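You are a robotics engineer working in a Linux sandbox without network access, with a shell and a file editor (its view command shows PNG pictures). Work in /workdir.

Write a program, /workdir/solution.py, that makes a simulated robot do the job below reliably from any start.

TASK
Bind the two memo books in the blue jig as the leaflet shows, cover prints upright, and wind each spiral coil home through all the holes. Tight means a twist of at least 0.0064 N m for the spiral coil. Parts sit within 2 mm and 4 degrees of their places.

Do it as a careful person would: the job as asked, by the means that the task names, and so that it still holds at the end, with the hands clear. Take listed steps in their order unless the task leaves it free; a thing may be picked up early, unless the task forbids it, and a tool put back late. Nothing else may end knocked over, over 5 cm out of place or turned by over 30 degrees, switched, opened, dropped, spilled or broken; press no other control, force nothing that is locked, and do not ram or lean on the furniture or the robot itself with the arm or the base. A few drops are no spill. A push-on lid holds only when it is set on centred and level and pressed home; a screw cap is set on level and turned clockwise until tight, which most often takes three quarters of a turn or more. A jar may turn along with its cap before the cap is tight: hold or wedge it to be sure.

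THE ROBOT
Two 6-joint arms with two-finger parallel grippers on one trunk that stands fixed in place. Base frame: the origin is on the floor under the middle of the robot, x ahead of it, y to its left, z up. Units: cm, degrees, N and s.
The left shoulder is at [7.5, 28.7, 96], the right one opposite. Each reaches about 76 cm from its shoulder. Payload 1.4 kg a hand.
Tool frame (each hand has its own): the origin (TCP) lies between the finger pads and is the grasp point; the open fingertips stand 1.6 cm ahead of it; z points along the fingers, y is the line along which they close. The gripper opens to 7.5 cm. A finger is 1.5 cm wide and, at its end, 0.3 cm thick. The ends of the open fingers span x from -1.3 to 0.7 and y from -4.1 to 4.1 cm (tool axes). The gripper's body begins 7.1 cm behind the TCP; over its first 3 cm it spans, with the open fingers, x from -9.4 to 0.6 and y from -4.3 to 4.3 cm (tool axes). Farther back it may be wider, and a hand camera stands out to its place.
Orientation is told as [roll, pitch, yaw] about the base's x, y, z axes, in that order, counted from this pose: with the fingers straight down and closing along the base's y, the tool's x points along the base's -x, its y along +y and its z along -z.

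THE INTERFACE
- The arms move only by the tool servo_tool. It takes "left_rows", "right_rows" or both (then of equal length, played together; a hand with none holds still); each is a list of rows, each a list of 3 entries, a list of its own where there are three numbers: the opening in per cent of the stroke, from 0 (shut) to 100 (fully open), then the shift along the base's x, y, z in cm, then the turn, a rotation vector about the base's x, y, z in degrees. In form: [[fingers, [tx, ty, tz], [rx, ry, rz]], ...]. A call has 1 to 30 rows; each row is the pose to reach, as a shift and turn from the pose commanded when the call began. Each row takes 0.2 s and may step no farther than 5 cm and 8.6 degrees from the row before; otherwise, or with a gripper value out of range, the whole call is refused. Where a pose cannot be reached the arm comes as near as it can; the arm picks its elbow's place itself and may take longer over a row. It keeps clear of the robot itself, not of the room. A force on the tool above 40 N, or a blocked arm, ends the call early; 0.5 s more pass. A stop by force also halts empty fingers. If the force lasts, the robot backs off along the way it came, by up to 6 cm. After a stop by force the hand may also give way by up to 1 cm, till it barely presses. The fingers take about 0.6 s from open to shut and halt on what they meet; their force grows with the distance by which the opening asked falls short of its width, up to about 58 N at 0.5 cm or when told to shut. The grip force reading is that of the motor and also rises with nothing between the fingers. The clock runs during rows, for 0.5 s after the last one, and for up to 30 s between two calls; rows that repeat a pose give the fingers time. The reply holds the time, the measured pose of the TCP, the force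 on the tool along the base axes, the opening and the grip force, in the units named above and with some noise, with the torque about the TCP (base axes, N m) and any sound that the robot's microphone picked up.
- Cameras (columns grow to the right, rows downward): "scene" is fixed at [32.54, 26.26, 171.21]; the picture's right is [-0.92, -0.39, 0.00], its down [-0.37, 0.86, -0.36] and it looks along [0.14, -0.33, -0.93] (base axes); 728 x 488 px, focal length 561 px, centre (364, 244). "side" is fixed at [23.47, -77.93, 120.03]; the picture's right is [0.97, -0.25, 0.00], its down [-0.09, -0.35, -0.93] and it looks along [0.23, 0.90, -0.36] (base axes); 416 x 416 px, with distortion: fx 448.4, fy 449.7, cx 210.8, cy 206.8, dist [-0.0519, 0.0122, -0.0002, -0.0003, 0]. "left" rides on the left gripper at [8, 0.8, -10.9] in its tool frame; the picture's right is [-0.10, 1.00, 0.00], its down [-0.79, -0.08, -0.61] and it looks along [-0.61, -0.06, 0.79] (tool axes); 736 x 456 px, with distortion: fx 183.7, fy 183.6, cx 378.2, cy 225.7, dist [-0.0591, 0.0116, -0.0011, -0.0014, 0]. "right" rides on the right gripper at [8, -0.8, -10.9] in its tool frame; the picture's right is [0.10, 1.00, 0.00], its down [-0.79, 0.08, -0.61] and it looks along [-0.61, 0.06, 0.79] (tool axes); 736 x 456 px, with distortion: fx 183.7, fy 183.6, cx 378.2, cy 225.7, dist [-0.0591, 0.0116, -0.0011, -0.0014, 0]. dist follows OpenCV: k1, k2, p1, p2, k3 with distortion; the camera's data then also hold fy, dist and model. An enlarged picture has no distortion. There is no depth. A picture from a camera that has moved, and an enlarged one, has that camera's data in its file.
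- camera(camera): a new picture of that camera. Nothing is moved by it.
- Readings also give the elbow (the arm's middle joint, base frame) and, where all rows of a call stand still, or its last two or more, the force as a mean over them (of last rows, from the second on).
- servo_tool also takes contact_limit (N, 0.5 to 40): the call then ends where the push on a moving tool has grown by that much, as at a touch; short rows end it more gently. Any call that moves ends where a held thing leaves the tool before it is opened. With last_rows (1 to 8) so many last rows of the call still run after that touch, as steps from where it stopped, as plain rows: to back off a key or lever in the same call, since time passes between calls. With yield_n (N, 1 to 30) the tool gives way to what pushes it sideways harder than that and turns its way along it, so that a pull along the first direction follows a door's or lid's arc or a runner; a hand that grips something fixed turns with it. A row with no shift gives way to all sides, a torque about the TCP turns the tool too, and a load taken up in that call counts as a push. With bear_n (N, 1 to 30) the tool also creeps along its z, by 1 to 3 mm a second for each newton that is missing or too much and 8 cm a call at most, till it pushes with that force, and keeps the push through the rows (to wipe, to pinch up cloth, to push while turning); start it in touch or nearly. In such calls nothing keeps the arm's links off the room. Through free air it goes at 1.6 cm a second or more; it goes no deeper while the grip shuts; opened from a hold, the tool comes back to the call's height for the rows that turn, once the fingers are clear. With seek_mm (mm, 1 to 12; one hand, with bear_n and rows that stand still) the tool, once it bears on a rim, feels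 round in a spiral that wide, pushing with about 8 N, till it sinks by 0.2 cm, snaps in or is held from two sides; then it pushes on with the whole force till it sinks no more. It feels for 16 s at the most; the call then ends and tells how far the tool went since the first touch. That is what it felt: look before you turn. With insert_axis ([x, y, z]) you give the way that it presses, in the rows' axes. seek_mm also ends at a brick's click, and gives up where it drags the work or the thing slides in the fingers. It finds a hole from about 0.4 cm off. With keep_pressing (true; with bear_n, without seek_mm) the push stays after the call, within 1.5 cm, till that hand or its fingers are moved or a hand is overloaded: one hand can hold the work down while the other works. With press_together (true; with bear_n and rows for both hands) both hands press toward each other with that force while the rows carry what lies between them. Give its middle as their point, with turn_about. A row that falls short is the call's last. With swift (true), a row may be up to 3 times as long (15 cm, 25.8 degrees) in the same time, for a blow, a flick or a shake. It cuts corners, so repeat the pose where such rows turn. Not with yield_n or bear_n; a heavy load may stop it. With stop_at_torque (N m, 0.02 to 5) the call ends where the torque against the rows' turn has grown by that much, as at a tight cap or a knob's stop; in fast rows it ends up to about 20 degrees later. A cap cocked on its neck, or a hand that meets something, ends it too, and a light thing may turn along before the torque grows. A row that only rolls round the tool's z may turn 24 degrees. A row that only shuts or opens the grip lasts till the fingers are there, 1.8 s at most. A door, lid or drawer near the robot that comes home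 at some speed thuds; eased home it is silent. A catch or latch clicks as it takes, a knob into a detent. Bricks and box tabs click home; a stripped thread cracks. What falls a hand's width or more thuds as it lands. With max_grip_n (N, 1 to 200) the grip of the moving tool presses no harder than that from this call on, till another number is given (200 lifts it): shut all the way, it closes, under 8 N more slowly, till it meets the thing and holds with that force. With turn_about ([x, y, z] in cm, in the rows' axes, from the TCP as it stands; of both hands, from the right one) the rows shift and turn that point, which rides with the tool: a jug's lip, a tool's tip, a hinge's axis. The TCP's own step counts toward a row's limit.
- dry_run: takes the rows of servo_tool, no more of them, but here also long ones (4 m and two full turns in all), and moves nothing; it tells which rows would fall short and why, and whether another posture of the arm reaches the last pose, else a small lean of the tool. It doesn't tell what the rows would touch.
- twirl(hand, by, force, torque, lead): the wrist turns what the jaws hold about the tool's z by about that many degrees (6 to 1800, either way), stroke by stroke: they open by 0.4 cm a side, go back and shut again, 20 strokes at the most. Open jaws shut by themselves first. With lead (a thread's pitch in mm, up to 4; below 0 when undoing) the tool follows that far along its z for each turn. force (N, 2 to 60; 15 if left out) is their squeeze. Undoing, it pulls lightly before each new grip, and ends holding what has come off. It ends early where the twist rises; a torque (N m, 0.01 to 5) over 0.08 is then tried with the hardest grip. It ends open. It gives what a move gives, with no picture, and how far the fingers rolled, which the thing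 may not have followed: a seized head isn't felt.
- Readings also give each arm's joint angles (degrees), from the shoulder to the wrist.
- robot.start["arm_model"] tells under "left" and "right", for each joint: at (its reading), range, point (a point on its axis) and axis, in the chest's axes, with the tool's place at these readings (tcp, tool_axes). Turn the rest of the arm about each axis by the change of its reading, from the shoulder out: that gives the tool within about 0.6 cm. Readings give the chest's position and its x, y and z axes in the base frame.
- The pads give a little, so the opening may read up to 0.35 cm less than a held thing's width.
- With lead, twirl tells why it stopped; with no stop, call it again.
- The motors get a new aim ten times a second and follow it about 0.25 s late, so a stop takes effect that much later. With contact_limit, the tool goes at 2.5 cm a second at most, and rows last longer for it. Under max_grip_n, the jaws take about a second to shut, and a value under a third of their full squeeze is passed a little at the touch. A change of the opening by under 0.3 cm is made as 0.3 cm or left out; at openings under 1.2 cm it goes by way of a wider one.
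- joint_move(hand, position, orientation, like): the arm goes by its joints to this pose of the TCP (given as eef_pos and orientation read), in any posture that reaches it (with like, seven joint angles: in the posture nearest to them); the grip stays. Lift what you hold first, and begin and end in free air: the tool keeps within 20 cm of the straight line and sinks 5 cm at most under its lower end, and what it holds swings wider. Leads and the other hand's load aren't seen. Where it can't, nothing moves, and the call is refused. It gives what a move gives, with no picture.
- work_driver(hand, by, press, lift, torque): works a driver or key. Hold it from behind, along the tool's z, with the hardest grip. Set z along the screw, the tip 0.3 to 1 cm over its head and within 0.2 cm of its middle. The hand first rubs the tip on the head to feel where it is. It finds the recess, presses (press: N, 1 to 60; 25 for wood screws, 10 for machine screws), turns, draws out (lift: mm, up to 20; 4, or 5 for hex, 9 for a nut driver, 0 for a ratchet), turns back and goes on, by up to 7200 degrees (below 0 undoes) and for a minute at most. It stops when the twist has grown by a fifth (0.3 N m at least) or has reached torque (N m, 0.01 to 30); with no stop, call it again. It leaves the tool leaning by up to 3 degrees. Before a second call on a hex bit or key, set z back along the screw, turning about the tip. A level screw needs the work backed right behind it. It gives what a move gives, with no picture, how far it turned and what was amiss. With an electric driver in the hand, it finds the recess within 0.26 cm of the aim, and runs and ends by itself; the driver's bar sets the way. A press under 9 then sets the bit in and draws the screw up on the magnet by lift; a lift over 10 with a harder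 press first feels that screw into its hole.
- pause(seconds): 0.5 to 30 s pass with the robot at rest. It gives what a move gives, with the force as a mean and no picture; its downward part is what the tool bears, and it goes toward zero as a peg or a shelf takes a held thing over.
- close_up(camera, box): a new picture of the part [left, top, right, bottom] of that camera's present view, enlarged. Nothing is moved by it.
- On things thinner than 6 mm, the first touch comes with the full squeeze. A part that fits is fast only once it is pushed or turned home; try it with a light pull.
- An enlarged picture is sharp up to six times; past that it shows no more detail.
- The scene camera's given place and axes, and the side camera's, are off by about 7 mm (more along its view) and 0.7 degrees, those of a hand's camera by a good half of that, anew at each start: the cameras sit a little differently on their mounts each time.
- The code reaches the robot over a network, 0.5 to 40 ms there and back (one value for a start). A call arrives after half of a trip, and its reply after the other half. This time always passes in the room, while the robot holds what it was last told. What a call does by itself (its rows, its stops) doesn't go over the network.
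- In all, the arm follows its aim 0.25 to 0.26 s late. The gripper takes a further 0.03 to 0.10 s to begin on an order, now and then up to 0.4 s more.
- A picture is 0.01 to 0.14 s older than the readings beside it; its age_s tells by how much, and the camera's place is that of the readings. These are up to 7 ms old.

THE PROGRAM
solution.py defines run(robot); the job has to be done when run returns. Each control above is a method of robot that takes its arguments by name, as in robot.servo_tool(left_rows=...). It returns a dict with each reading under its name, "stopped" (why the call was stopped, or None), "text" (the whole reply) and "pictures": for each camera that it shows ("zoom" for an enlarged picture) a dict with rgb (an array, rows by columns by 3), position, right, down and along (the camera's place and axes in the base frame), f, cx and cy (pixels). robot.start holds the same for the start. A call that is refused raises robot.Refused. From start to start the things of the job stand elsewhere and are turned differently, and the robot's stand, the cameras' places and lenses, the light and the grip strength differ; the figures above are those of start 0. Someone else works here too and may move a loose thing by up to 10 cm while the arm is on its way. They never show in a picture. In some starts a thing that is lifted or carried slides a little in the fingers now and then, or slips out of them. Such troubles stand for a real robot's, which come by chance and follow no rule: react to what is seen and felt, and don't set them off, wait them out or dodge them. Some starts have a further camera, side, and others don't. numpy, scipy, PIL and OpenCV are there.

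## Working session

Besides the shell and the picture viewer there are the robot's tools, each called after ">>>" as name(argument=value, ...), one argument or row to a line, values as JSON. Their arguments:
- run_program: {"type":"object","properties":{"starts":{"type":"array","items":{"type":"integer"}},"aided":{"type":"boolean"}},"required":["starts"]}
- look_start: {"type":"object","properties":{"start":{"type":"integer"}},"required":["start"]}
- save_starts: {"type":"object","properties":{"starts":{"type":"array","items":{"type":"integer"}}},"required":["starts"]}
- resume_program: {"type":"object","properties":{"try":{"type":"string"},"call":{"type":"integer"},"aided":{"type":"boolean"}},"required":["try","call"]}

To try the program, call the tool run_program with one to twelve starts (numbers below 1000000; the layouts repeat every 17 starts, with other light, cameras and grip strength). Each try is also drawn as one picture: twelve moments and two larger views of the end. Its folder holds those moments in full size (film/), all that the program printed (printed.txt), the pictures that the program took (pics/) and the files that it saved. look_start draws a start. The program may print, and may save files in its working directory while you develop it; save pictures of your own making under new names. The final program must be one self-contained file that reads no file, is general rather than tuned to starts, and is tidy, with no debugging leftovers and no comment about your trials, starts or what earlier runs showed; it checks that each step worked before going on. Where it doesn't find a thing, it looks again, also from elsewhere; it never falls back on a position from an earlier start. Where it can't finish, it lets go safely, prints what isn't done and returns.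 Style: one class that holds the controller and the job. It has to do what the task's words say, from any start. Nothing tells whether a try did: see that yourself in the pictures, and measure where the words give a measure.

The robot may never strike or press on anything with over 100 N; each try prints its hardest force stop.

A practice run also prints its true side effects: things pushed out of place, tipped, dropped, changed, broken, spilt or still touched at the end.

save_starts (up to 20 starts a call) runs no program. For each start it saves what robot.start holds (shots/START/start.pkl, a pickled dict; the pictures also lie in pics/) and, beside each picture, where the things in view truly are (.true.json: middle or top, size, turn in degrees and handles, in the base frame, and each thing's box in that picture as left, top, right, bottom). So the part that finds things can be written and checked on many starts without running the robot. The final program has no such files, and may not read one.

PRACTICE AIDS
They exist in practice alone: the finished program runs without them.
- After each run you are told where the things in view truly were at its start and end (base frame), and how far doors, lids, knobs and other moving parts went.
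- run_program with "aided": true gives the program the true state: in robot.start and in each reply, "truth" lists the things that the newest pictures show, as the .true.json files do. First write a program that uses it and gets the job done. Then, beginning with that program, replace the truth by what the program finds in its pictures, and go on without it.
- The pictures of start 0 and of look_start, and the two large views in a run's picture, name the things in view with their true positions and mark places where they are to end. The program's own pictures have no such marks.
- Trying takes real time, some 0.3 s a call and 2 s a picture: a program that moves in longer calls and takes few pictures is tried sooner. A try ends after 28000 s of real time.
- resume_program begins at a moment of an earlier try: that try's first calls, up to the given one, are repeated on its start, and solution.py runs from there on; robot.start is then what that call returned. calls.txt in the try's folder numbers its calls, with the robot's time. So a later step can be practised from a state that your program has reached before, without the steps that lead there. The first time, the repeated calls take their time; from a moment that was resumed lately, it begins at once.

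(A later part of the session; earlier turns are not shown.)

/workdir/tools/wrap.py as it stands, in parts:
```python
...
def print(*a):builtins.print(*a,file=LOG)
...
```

>>> run_program(
  starts=[510,511,512,513,514,515,516,517,518,519],
)

```text
start 510: the program ran to its end; ended at 1030 s after 531 calls; force stops 0; side effects: none; picture: runs/127_start510/film.png
truly, at the start (base frame, cm): back board middle [53.2, 21.4, 78.4], turned -74.0 degrees; squared block middle [49.7, 20.4, 78.4], turned -74.0 degrees; ruled block middle [46.3, 19.4, 78.4], turned -74.0 degrees; front cover middle [42.8, 18.4, 78.4], turned -74.0 degrees; back board middle [50.0, -25.7, 78.4], turned -98.0 degrees; squared block middle [46.4, -25.2, 78.4], turned -98.0 degrees; ruled block middle [42.9, -24.7, 78.4], turned -98.0 degrees; front cover middle [39.3, -24.2, 78.4], turned -98.0 degrees; spiral coil middle [45.9, 0.2, 80.1], turned -77.0 degrees; spiral coil middle [47.7, -7.6, 80.1], turned -77.0 degrees; peg board middle [46.8, -3.7, 76.1], turned -77.0 degrees; sheet rack middle [44.6, -25.0, 75.3], turned -98.0 degrees; sheet rack middle [48.0, 19.9, 75.3], turned -74.0 degrees
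truly, at the end (base frame, cm): back board middle [62.4, 7.1, 79.3], turned -90.0 degrees; squared block middle [62.1, 7.0, 79.4], turned -90.0 degrees; ruled block middle [61.7, 7.0, 79.5], turned -90.0 degrees; front cover middle [61.4, 7.0, 79.6], turned -90.0 degrees; back board middle [62.4, -8.3, 79.3], turned -90.0 degrees; squared block middle [62.1, -8.4, 79.4], turned -90.0 degrees; ruled block middle [61.7, -8.4, 79.5], turned -90.0 degrees; front cover middle [61.4, -8.4, 79.6], turned -90.0 degrees; spiral coil middle [62.3, 13.4, 81.0], turned -77.0 degrees; spiral coil middle [62.3, -2.0, 81.0], turned -45.0 degrees; sheet rack middle [47.8, 19.8, 75.3], turned -74.0 degrees; sheet rack middle [44.4, -24.9, 75.3], turned -98.0 degrees; peg board middle [46.8, -3.9, 76.1], turned -77.0 degrees; parts bin middle [22.0, 54.0, 109.3], turned 0.0 degrees; leaflet middle [80.5, 5.0, 87.3], turned -91.0 degrees
Both books are bound.

start 511: the program ran to its end; ended at 1003 s after 522 calls; force stops 0; side effects: none; picture: runs/127_start511/film.png
truly, at the start (base frame, cm): back board middle [42.8, 25.0, 78.4], turned -96.0 degrees; squared block middle [39.3, 25.4, 78.4], turned -96.0 degrees; ruled block middle [35.7, 25.8, 78.4], turned -96.0 degrees; front cover middle [32.1, 26.2, 78.4], turned -96.0 degrees; back board middle [40.2, -16.8, 78.4], turned -93.0 degrees; squared block middle [36.6, -16.7, 78.4], turned -93.0 degrees; ruled block middle [33.0, -16.5, 78.4], turned -93.0 degrees; front cover middle [29.4, -16.3, 78.4], turned -93.0 degrees; spiral coil middle [36.4, 12.4, 80.1], turned -113.0 degrees; spiral coil middle [33.3, 5.0, 80.1], turned -113.0 degrees; peg board middle [34.8, 8.7, 76.1], turned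 -113.0 degrees; sheet rack middle [37.5, 25.6, 75.3], turned -96.0 degrees; sheet rack middle [34.8, -16.6, 75.3], turned -93.0 degrees; leaflet middle [66.7, -4.8, 87.3], turned -87.0 degrees
truly, at the end (base frame, cm): back board middle [52.3, 12.1, 79.4], turned -90.0 degrees; squared block middle [52.1, 12.0, 79.4], turned -90.0 degrees; ruled block middle [51.7, 12.0, 79.5], turned -90.0 degrees; front cover middle [51.4, 12.0, 79.6], turned -90.0 degrees; back board middle [52.4, -3.3, 79.3], turned -90.0 degrees; squared block middle [52.1, -3.4, 79.4], turned -90.0 degrees; ruled block middle [51.7, -3.4, 79.5], turned -90.0 degrees; front cover middle [51.4, -3.4, 79.6], turned -90.0 degrees; spiral coil middle [52.3, 18.3, 81.0], turned -100.0 degrees; spiral coil middle [52.3, 3.0, 81.0], turned -157.0 degrees; sheet rack middle [34.7, -16.6, 75.3], turned -93.0 degrees; sheet rack middle [37.4, 25.6, 75.3], turned -96.0 degrees; peg board middle [34.9, 8.6, 76.1], turned -113.0 degrees; leaflet middle [66.7, -4.8, 87.3], turned -87.0 degrees; parts bin middle [12.0, 59.0, 109.3], turned 0.0 degrees
Both books are bound.

start 512: the program ran to its end; ended at 1036 s after 539 calls; force stops 0; side effects: none; picture: runs/127_start512/film.png
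truly, at the start (base frame, cm): back board middle [35.5, 33.0, 78.4], turned -87.0 degrees; squared block middle [31.9, 32.8, 78.4], turned -87.0 degrees; ruled block middle [28.3, 32.6, 78.4], turned -87.0 degrees; front cover middle [24.7, 32.4, 78.4], turned -87.0 degrees; back board middle [35.5, -7.5, 78.4], turned -71.0 degrees; squared block middle [32.1, -8.6, 78.4], turned -71.0 degrees; ruled block middle [28.7, -9.8, 78.4], turned -71.0 degrees; front cover middle [25.3, -11.0, 78.4], turned -71.0 degrees; spiral coil middle [26.1, 16.6, 80.1], turned -83.0 degrees; spiral coil middle [27.0, 8.7, 80.1], turned -83.0 degrees; sheet rack middle [30.1, 32.7, 75.3], turned -87.0 degrees; sheet rack middle [30.4, -9.2, 75.3], turned -71.0 degrees; peg board middle [26.6, 12.7, 76.1], turned -83.0 degrees; parts bin middle [7.0, 64.0, 109.3], turned 0.0 degrees; leaflet middle [67.2, 5.8, 87.3], turned -89.0 degrees
truly, at the end (base frame, cm): back board middle [47.3, 17.1, 79.3], turned -90.0 degrees; squared block middle [47.1, 17.0, 79.4], turned -90.0 degrees; ruled block middle [46.7, 17.0, 79.5], turned -90.0 degrees; front cover middle [46.4, 17.0, 79.6], turned -90.0 degrees; back board middle [47.4, 1.7, 79.3], turned -90.0 degrees; squared block middle [47.1, 1.6, 79.4], turned -90.0 degrees; ruled block middle [46.7, 1.6, 79.5], turned -90.0 degrees; front cover middle [46.4, 1.6, 79.6], turned -90.0 degrees; spiral coil middle [47.3, 23.3, 81.0], turned 10.0 degrees; spiral coil middle [47.3, 8.0, 81.0], turned -8.0 degrees; sheet rack middle [30.5, -9.2, 75.3], turned -72.0 degrees; sheet rack middle [30.2, 32.7, 75.3], turned -86.0 degrees; peg board middle [26.7, 12.5, 76.1], turned -83.0 degrees; leaflet middle [67.2, 5.8, 87.3], turned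 -89.0 degrees
Both books are bound.

start 513: the program ran to its end; ended at 1124 s after 555 calls; force stops 0; side effects: none; picture: runs/127_start513/film.png
truly, at the start (base frame, cm): back board middle [43.8, 23.6, 78.4], turned -103.0 degrees; squared block middle [40.3, 24.5, 78.4], turned -103.0 degrees; ruled block middle [36.8, 25.3, 78.4], turned -103.0 degrees; front cover middle [33.3, 26.1, 78.4], turned -103.0 degrees; back board middle [45.8, -8.8, 78.4], turned -63.0 degrees; squared block middle [42.6, -10.5, 78.4], turned -63.0 degrees; ruled block middle [39.4, -12.1, 78.4], turned -63.0 degrees; front cover middle [36.2, -13.8, 78.4], turned -63.0 degrees; spiral coil middle [36.0, 10.2, 80.1], turned -119.0 degrees; spiral coil middle [32.2, 3.2, 80.1], turned -119.0 degrees; peg board middle [34.1, 6.7, 76.1], turned -119.0 degrees; sheet rack middle [38.5, 24.8, 75.3], turned -103.0 degrees; type galley middle [41.5, -65.5, 74.4], turned -90.0 degrees; sheet rack middle [41.0, -11.3, 75.3], turned -63.0 degrees; leaflet middle [70.2, 13.4, 87.3], turned -89.0 degrees
truly, at the end (base frame, cm): back board middle [52.4, 17.1, 79.3], turned -90.0 degrees; squared block middle [52.1, 17.0, 79.4], turned -90.0 degrees; ruled block middle [51.7, 17.0, 79.5], turned -90.0 degrees; front cover middle [51.4, 17.0, 79.6], turned -90.0 degrees; back board middle [52.4, 1.7, 79.3], turned -90.0 degrees; squared block middle [52.1, 1.6, 79.4], turned -90.0 degrees; ruled block middle [51.7, 1.6, 79.5], turned -90.0 degrees; front cover middle [51.4, 1.7, 79.6], turned -90.0 degrees; spiral coil middle [52.3, 23.4, 81.0], turned -103.0 degrees; spiral coil middle [52.3, 8.0, 81.0], turned -74.0 degrees; sheet rack middle [38.4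, 24.9, 75.3], turned -103.0 degrees; sheet rack middle [40.8, -11.4, 75.3], turned -64.0 degrees; peg board middle [34.3, 6.6, 76.1], turned -119.0 degrees; parts bin middle [12.0, 64.0, 109.3], turned 0.0 degrees; leaflet middle [70.2, 13.4, 87.3], turned -89.0 degrees
Both books are bound.

start 514: the program ran to its end; ended at 1120 s after 566 calls; force stops 0; side effects: none; picture: runs/127_start514/film.png
truly, at the start (base frame, cm): back board middle [49.7, 32.0, 78.4], turned -87.0 degrees; squared block middle [46.1, 31.8, 78.4], turned -87.0 degrees; ruled block middle [42.5, 31.6, 78.4], turned -87.0 degrees; front cover middle [38.9, 31.4, 78.4], turned -87.0 degrees; back board middle [56.1, -10.1, 78.4], turned -80.0 degrees; squared block middle [52.5, -10.7, 78.4], turned -80.0 degrees; ruled block middle [49.0, -11.4, 78.4], turned -80.0 degrees; front cover middle [45.5, -12.0, 78.4], turned -80.0 degrees; spiral coil middle [44.6, 11.0, 80.1], turned -98.0 degrees; spiral coil middle [43.5, 3.1, 80.1], turned -98.0 degrees; sheet rack middle [44.3, 31.7, 75.3], turned -87.0 degrees; peg board middle [44.0, 7.0, 76.1], turned -98.0 degrees; type galley middle [51.5, -65.5, 74.4], turned -90.0 degrees; sheet rack middle [50.8, -11.0, 75.3], turned -80.0 degrees
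truly, at the end (base frame, cm): back board middle [62.4, 17.1, 79.3], turned -90.0 degrees; squared block middle [62.1, 17.0, 79.4], turned -90.0 degrees; ruled block middle [61.7, 17.0, 79.5], turned -90.0 degrees; front cover middle [61.4, 17.0, 79.6], turned -90.0 degrees; back board middle [62.4, 1.7, 79.3], turned -90.0 degrees; squared block middle [62.1, 1.6, 79.4], turned -90.0 degrees; ruled block middle [61.7, 1.6, 79.5], turned -90.0 degrees; front cover middle [61.4, 1.6, 79.6], turned -90.0 degrees; spiral coil middle [62.3, 23.4, 81.0], turned -102.0 degrees; spiral coil middle [62.3, 8.0, 81.0], turned -104.0 degrees; sheet rack middle [44.0, 31.6, 75.3], turned -87.0 degrees; sheet rack middle [50.6, -11.1, 75.3], turned -81.0 degrees; peg board middle [44.0, 7.0, 76.1], turned -98.0 degrees; leaflet middle [78.2, 13.5, 87.3], turned -78.0 degrees; parts bin middle [22.0, 64.0, 109.3], turned 0.0 degrees
Both books are bound.

start 515: the program ran to its end; ended at 1037 s after 545 calls; force stops 0; side effects: none; picture: runs/127_start515/film.png
truly, at the start (base frame, cm): back board middle [39.0, 19.5, 78.4], turned -77.0 degrees; squared block middle [35.5, 18.7, 78.4], turned -77.0 degrees; ruled block middle [32.0, 17.8, 78.4], turned -77.0 degrees; front cover middle [28.4, 17.0, 78.4], turned -77.0 degrees; back board middle [39.1, -16.3, 78.4], turned -82.0 degrees; squared block middle [35.5, -16.8, 78.4], turned -82.0 degrees; ruled block middle [32.0, -17.3, 78.4], turned -82.0 degrees; front cover middle [28.4, -17.8, 78.4], turned -82.0 degrees; spiral coil middle [41.0, 4.0, 80.1], turned -84.0 degrees; spiral coil middle [41.8, -4.0, 80.1], turned -84.0 degrees; sheet rack middle [33.7, 18.2, 75.3], turned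 -77.0 degrees; sheet rack middle [33.8, -17.1, 75.3], turned -82.0 degrees; peg board middle [41.4, 0.0, 76.1], turned -84.0 degrees; leaflet middle [66.7, 9.0, 87.3], turned -90.0 degrees; parts bin middle [12.0, 54.0, 109.3], turned 0.0 degrees
truly, at the end (base frame, cm): back board middle [52.3, 7.1, 79.3], turned -90.0 degrees; squared block middle [52.1, 7.0, 79.4], turned -90.0 degrees; ruled block middle [51.7, 7.0, 79.5], turned -90.0 degrees; front cover middle [51.4, 7.0, 79.6], turned -90.0 degrees; back board middle [52.4, -8.3, 79.3], turned -90.0 degrees; squared block middle [52.1, -8.4, 79.4], turned -90.0 degrees; ruled block middle [51.7, -8.4, 79.5], turned -90.0 degrees; front cover middle [51.4, -8.4, 79.6], turned -90.0 degrees; spiral coil middle [52.3, 13.3, 81.0], turned -76.0 degrees; spiral coil middle [52.3, -2.1, 81.0], turned -79.0 degrees; sheet rack middle [33.9, 18.3, 75.3], turned -76.0 degrees; sheet rack middle [33.7, -17.1, 75.3], turned -83.0 degrees; peg board middle [41.5, 0.1, 76.1], turned -83.0 degrees; leaflet middle [66.7, 9.0, 87.3], turned -90.0 degrees; parts bin middle [12.0, 54.0, 109.3], turned 0.0 degrees
Both books are bound.

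start 516: the program ran to its end; ended at 1000 s after 521 calls; force stops 0; side effects: none; picture: runs/127_start516/film.png
truly, at the start (base frame, cm): back board middle [56.7, 32.7, 78.4], turned -64.0 degrees; squared block middle [53.5, 31.1, 78.4], turned -64.0 degrees; ruled block middle [50.2, 29.5, 78.4], turned -64.0 degrees; front cover middle [47.0, 27.9, 78.4], turned -64.0 degrees; back board middle [48.7, -17.4, 78.4], turned -100.0 degrees; squared block middle [45.1, -16.8, 78.4], turned -100.0 degrees; ruled block middle [41.6, -16.2, 78.4], turned -100.0 degrees; front cover middle [38.0, -15.5, 78.4], turned -100.0 degrees; spiral coil middle [41.5, 6.8, 80.1], turned -56.0 degrees; spiral coil middle [46.0, 0.1, 80.1], turned -56.0 degrees; sheet rack middle [43.3, -16.5, 75.3], turned -100.0 degrees; peg board middle [43.8, 3.4, 76.1], turned -56.0 degrees; sheet rack middle [51.9, 30.3, 75.3], turned -64.0 degrees; parts bin middle [17.0, 59.0, 109.3], turned 0.0 degrees
truly, at the end (base frame, cm): back board middle [57.3, 12.1, 79.3], turned -90.0 degrees; squared block middle [57.1, 12.0, 79.4], turned -90.0 degrees; ruled block middle [56.7, 12.0, 79.5], turned -90.0 degrees; front cover middle [56.4, 12.0, 79.6], turned -90.0 degrees; back board middle [57.4, -3.3, 79.3], turned -90.0 degrees; squared block middle [57.1, -3.4, 79.4], turned -90.0 degrees; ruled block middle [56.7, -3.4, 79.5], turned -90.0 degrees; front cover middle [56.4, -3.4, 79.6], turned -90.0 degrees; spiral coil middle [57.3, 18.3, 81.0], turned -54.0 degrees; spiral coil middle [57.3, 3.0, 81.0], turned -68.0 degrees; sheet rack middle [42.9, -16.4, 75.3], turned -101.0 degrees; peg board middle [43.8, 3.2, 76.1], turned -56.0 degrees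; sheet rack middle [51.8, 30.3, 75.3], turned -63.0 degrees; parts bin middle [17.0, 59.0, 109.3], turned 0.0 degrees
Both books are bound.

start 517: the program ran to its end; ended at 1005 s after 533 calls; force stops 0; side effects: none; picture: runs/127_start517/film.png
truly, at the start (base frame, cm): back board middle [39.8, 31.9, 78.4], turned -101.0 degrees; squared block middle [36.3, 32.5, 78.4], turned -101.0 degrees; ruled block middle [32.7, 33.2, 78.4], turned -101.0 degrees; front cover middle [29.2, 33.9, 78.4], turned -101.0 degrees; back board middle [36.3, -14.9, 78.4], turned -126.0 degrees; squared block middle [33.4, -12.7, 78.4], turned -126.0 degrees; ruled block middle [30.5, -10.6, 78.4], turned -126.0 degrees; front cover middle [27.7, -8.5, 78.4], turned -126.0 degrees; spiral coil middle [35.3, 15.7, 80.1], turned -100.0 degrees; spiral coil middle [33.9, 7.8, 80.1], turned -100.0 degrees; sheet rack middle [34.5, 32.9, 75.3], turned -101.0 degrees; sheet rack middle [32.0, -11.7, 75.3], turned -126.0 degrees; peg board middle [34.6, 11.7, 76.1], turned -100.0 degrees; leaflet middle [67.1, 14.2, 87.3], turned -92.0 degrees
truly, at the end (base frame, cm): back board middle [47.4, 17.1, 79.3], turned -90.0 degrees; squared block middle [47.1, 17.0, 79.4], turned -90.0 degrees; ruled block middle [46.7, 17.0, 79.5], turned -90.0 degrees; front cover middle [46.4, 17.0, 79.6], turned -90.0 degrees; back board middle [47.3, 1.7, 79.3], turned -90.0 degrees; squared block middle [47.1, 1.6, 79.4], turned -90.0 degrees; ruled block middle [46.7, 1.6, 79.5], turned -90.0 degrees; front cover middle [46.4, 1.7, 79.6], turned -90.0 degrees; spiral coil middle [47.3, 23.3, 81.0], turned -73.0 degrees; spiral coil middle [47.3, 8.0, 81.0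], turned -57.0 degrees; sheet rack middle [32.3, -11.9, 75.3], turned -127.0 degrees; sheet rack middle [34.4, 32.9, 75.3], turned -101.0 degrees; peg board middle [35.0, 11.7, 76.1], turned -100.0 degrees; leaflet middle [67.1, 14.2, 87.3], turned -92.0 degrees
Both books are bound.

start 518: the program ran to its end; ended at 1039 s after 524 calls; force stops 0; side effects: none; picture: runs/127_start518/film.png
truly, at the start (base frame, cm): back board middle [58.6, 36.7, 78.4], turned -86.0 degrees; squared block middle [55.0, 36.4, 78.4], turned -86.0 degrees; ruled block middle [51.4, 36.2, 78.4], turned -86.0 degrees; front cover middle [47.8, 35.9, 78.4], turned -86.0 degrees; back board middle [48.5, -6.2, 78.4], turned -89.0 degrees; squared block middle [44.9, -6.2, 78.4], turned -89.0 degrees; ruled block middle [41.3, -6.3, 78.4], turned -89.0 degrees; front cover middle [37.7, -6.4, 78.4], turned -89.0 degrees; spiral coil middle [47.9, 16.4, 80.1], turned -87.0 degrees; spiral coil middle [48.3, 8.4, 80.1], turned -87.0 degrees; sheet rack middle [43.1, -6.3, 75.3], turned -89.0 degrees; peg board middle [48.1, 12.4, 76.1], turned -87.0 degrees; sheet rack middle [53.2, 36.3, 75.3], turned -86.0 degrees; parts bin middle [17.0, 64.0, 109.3], turned 0.0 degrees
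truly, at the end (base frame, cm): back board middle [57.4, 17.1, 79.3], turned -90.0 degrees; squared block middle [57.1, 17.0, 79.4], turned -90.0 degrees; ruled block middle [56.7, 17.0, 79.5], turned -90.0 degrees; front cover middle [56.4, 17.0, 79.6], turned -90.0 degrees; back board middle [57.4, 1.7, 79.3], turned -90.0 degrees; squared block middle [57.1, 1.6, 79.4], turned -90.0 degrees; ruled block middle [56.7, 1.6, 79.5], turned -90.0 degrees; front cover middle [56.4, 1.6, 79.6], turned -90.0 degrees; spiral coil middle [57.3, 23.4, 81.0], turned -87.0 degrees; spiral coil middle [57.3, 8.0, 81.0], turned -88.0 degrees; sheet rack middle [43.2, -6.3, 75.3], turned -89.0 degrees; peg board middle [48.3, 12.4, 76.1], turned -87.0 degrees; sheet rack middle [53.3, 36.3, 75.3], turned -87.0 degrees; parts bin middle [17.0, 64.0, 109.3], turned 0.0 degrees; leaflet middle [74.9, 3.9, 87.3], turned -84.0 degrees
Both books are bound.

start 519: the program ran to its end; ended at 1110 s after 567 calls; force stops 0; side effects: none; picture: runs/127_start519/film.png
truly, at the start (base frame, cm): back board middle [43.6, 29.9, 78.4], turned -88.0 degrees; squared block middle [40.0, 29.8, 78.4], turned -88.0 degrees; ruled block middle [36.4, 29.6, 78.4], turned -88.0 degrees; front cover middle [32.8, 29.5, 78.4], turned -88.0 degrees; back board middle [43.9, -19.1, 78.4], turned -86.0 degrees; squared block middle [40.3, -19.3, 78.4], turned -86.0 degrees; ruled block middle [36.8, -19.5, 78.4], turned -86.0 degrees; front cover middle [33.2, -19.8, 78.4], turned -86.0 degrees; spiral coil middle [41.0, 17.4, 80.1], turned -81.0 degrees; spiral coil middle [42.2, 9.5, 80.1], turned -81.0 degrees; sheet rack middle [38.2, 29.7, 75.3], turned -88.0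 degrees; peg board middle [41.6, 13.4, 76.1], turned -81.0 degrees; sheet rack middle [38.6, -19.4, 75.3], turned -86.0 degrees; parts bin middle [17.0, 59.0, 109.3], turned 0.0 degrees; type galley middle [46.5, -70.5, 74.4], turned -90.0 degrees
truly, at the end (base frame, cm): back board middle [57.3, 12.1, 79.3], turned -90.0 degrees; squared block middle [57.1, 12.0, 79.4], turned -90.0 degrees; ruled block middle [56.7, 12.0, 79.5], turned -90.0 degrees; front cover middle [56.4, 12.0, 79.6], turned -90.0 degrees; back board middle [57.4, -3.3, 79.3], turned -90.0 degrees; squared block middle [57.1, -3.4, 79.4], turned -90.0 degrees; ruled block middle [56.7, -3.4, 79.5], turned -90.0 degrees; front cover middle [56.4, -3.4, 79.6], turned -90.0 degrees; spiral coil middle [57.3, 18.4, 81.0], turned -78.0 degrees; spiral coil middle [57.3, 3.0, 81.0], turned -95.0 degrees; sheet rack middle [38.4, -19.4, 75.3], turned -87.0 degrees; sheet rack middle [38.2, 29.7, 75.3], turned -87.0 degrees; peg board middle [41.7, 13.3, 76.1], turned -81.0 degrees; parts bin middle [17.0, 59.0, 109.3], turned 0.0 degrees
Setback: the left hand has missed the coil in the book.
Both books are bound.
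```

```bash
cd /workdir; ls runs/127_start519; grep -n "max_grip_n.: 3[,}]\|max_grip_n=3\b" runs/127_start519/calls.txt | cut -c1-260 | head; sed -n 1,3p runs/127_start519/calls.txt | cut -c1-250
```

```text
calls.txt
film
film.png
pics
printed.txt
solution.py
1 2.8 s servo_tool
2 2.8 s camera
3 3.9 s pause
```

View /workdir/runs/127_start519/film.png

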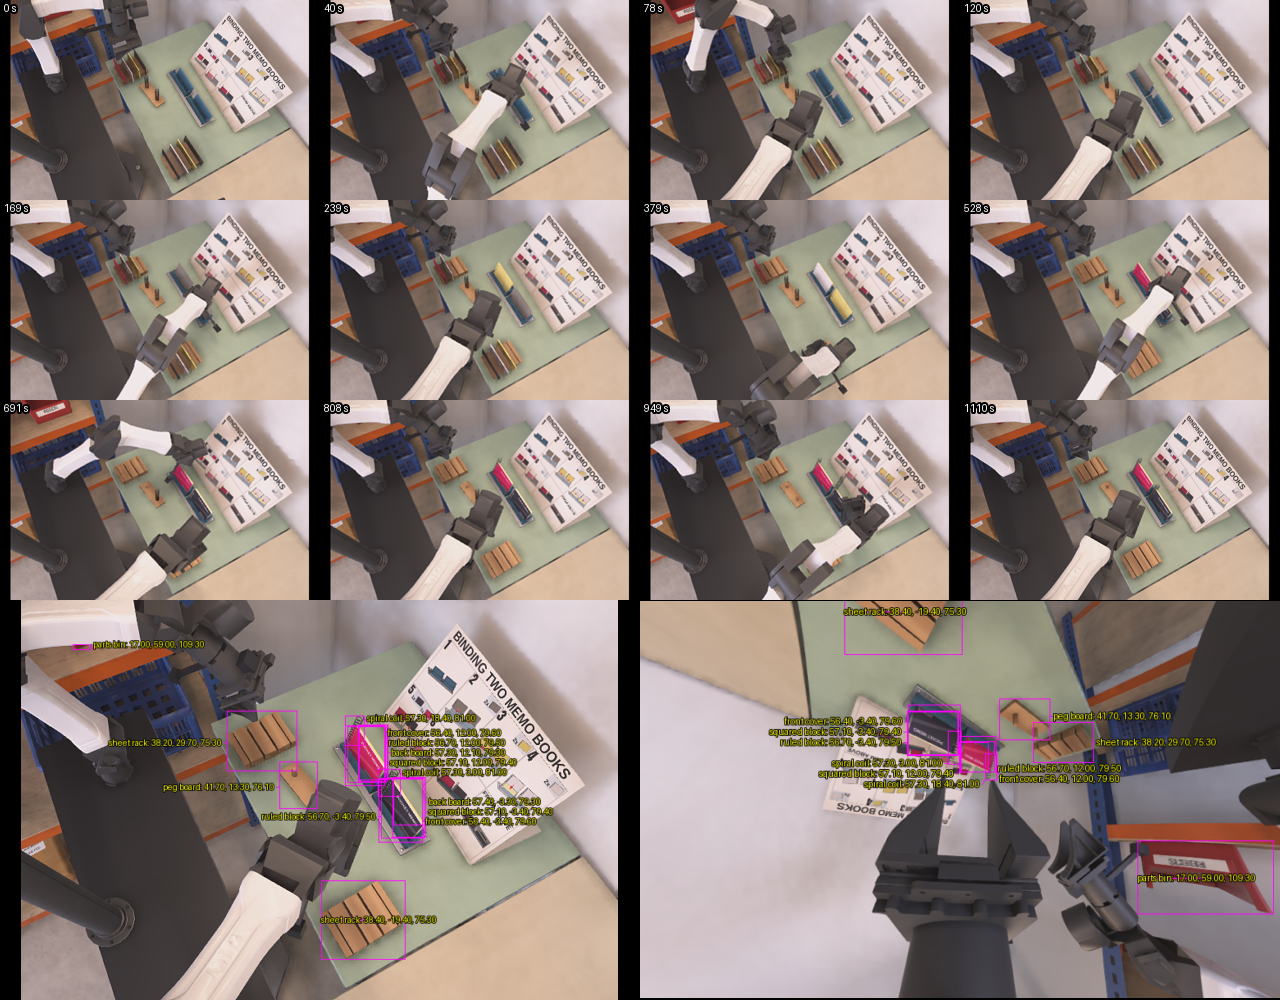

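```bash
cd /workdir; awk '$1>=392 && $1<=432{printf "%s:%s:%s ",$1,$2,substr($4,1,5)}' runs/127_start519/calls.txt; echo; ls runs/127_start519/pics | tail -3
```

```text
392:655.3:close 393:662.2:servo 394:668.7:servo 395:675.2:servo 396:677.4:servo 397:677.4:close 398:684.3:servo 399:690.8:servo 400:697.4:servo 401:699.5:servo 402:699.5:close 403:706.4:servo 404:713.0:servo 405:719.6:servo 406:721.7:servo 407:721.7:close 408:728.6:servo 409:735.1:servo 410:741.7:servo 411:744.0:servo 412:744.0:close 413:751.0:servo 414:755.8:servo 415:755.8:close 416:762.6:servo 417:767.1:servo 418:769.0:servo 419:769.1:close 420:770.3:servo 421:771.7:servo 422:772.8:servo 423:775.8:servo 424:780.2:servo 425:781.3:servo 426:784.3:servo 427:784.3:close 428:785.5:servo 429:786.7:servo 430:787.8:servo 431:790.9:servo 432:792.0:servo 
613_zoom.png
621_zoom.json
621_zoom.png
```

```bash
cd /workdir; cat > solution.py <<'E'
import cv2
def run(robot):
    print(robot.start['text'][:900])
    r=robot.close_up(camera='left',box=[300,150,460,330]);cv2.imwrite('a.png',r['pictures']['zoom']['rgb'][...,::-1])
    for k in range(3):
        r=robot.pause(seconds=.5);print(r['left_opening'],r['left_gripper_force'])
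E
```

```text
(no output)
```

>>> resume_program(
  try="127_start519",
  call=431,
)

```text
start 519: the program ran to its end; ended at 794 s after 4 calls; force stops 0; side effects: w coil is still touched; picture: runs/128_start519/film.png
truly, at the start (base frame, cm): back board middle [43.6, 29.9, 78.4], turned -88.0 degrees; squared block middle [40.0, 29.8, 78.4], turned -88.0 degrees; ruled block middle [36.4, 29.6, 78.4], turned -88.0 degrees; front cover middle [32.8, 29.5, 78.4], turned -88.0 degrees; back board middle [43.9, -19.1, 78.4], turned -86.0 degrees; squared block middle [40.3, -19.3, 78.4], turned -86.0 degrees; ruled block middle [36.8, -19.5, 78.4], turned -86.0 degrees; front cover middle [33.2, -19.8, 78.4], turned -86.0 degrees; spiral coil middle [41.0, 17.4, 80.1], turned -81.0 degrees; spiral coil middle [42.2, 9.5, 80.1], turned -81.0 degrees; sheet rack middle [38.2, 29.7, 75.3], turned -88.0 degrees; peg board middle [41.6, 13.4, 76.1], turned -81.0 degrees; sheet rack middle [38.6, -19.4, 75.3], turned -86.0 degrees; parts bin middle [17.0, 59.0, 109.3], turned 0.0 degrees; type galley middle [46.5, -70.5, 74.4], turned -90.0 degrees
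truly, at the end (base frame, cm): back board middle [57.3, 12.0, 79.3], turned -90.0 degrees; squared block middle [57.1, 12.0, 79.4], turned -90.0 degrees; ruled block middle [56.7, 12.0, 79.5], turned -90.0 degrees; front cover middle [56.4, 12.0, 79.6], turned -90.0 degrees; back board middle [57.4, -3.4, 79.3], turned -90.0 degrees; squared block middle [57.1, -3.4, 79.4], turned -90.0 degrees; ruled block middle [56.7, -3.4, 79.5], turned -90.0 degrees; front cover middle [56.4, -3.4, 79.6], turned -90.0 degrees; spiral coil middle [57.3, 18.4, 81.0], turned -75.0 degrees; spiral coil middle [42.3, 9.4, 80.1], turned -81.0 degrees; peg board middle [41.7, 13.3, 76.1], turned -81.0 degrees; leaflet middle [75.7, 0.3, 87.3], turned -93.0 degrees; sheet rack middle [38.2, 29.7, 75.3], turned -87.0 degrees; sheet rack middle [38.4, -19.4, 75.3], turned -87.0 degrees
time: 790.9
left_eef_pos: [59.65, 19.04, 86.47]
left_orientation: [13.0, -49.9, 41.6]
left_ft_force: [-2.4, 1.1, -1.3]
left_mean force: [-0.43, 0.32, -1.05]
left_wrist_torque: [0.04, 0.02, -0.01]
left_opening: 0.0
left_gripper_force: 3.7
left_joint angles: [22.3, 66.8, 0.0, 34.4, 67.4, 140.2, 64.6]
left_elbow: [30.3, 20.0, 106.4]
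right_eef_pos: [33.65, -22.84, 101.23]
right_orientation: [-2.3, -24.1, 15.6]
right_ft_force: [0.7, -0.8, 0.3]
right_mean force: [0.53, 0.03, -0.1]
right_wrist_torque: [0.02, -0.01, 0.01]
right_opening: 0.0
right_gripper_force: 42.1
right_joint angles: [15.8, -9.4, 0.0, 106.5, 58.7, 92.3, 0.2]
right_elbow: [3.79, -30.6, 122.01]
left joints allow a turn about the tool's z of: [10.0, -50.0]
chest position: [0.0, 0.01, 96.0]
chest axes: [[1.0, 0.0, 0.0], [0.0, 1.0, 0.0], [0.0, 0.0, 1.0]]
stopped in row 2 (left hand): the held thing left the tool; the commanded pose
0.0 3.6
0.0 3.6
0.0 3.9
```

```bash
cd /workdir; cp tools/solution_127.py solution.py; ls runs/128_start519
```

```text
a.png
calls.txt
film
film.png
pics
printed.txt
solution.py
```

View /workdir/runs/128_start519/a.png

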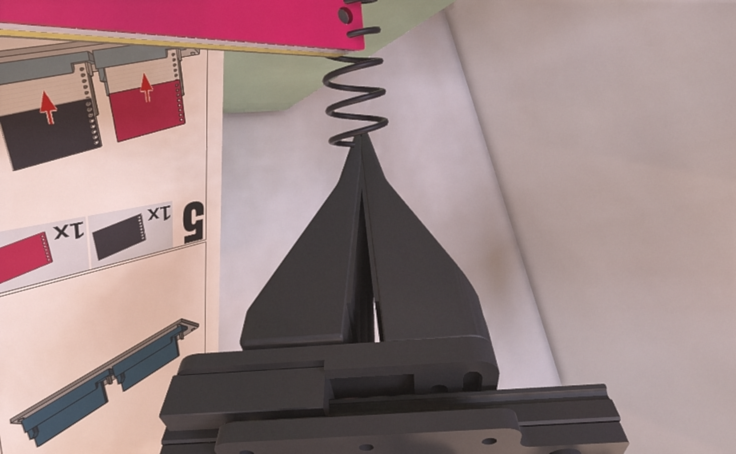

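```bash
cd /workdir; md5sum solution.py tools/solution_127.py
```

```text
ff8ffdc452dfd45262cc756091d61154  solution.py
ff8ffdc452dfd45262cc756091d61154  tools/solution_127.py
```

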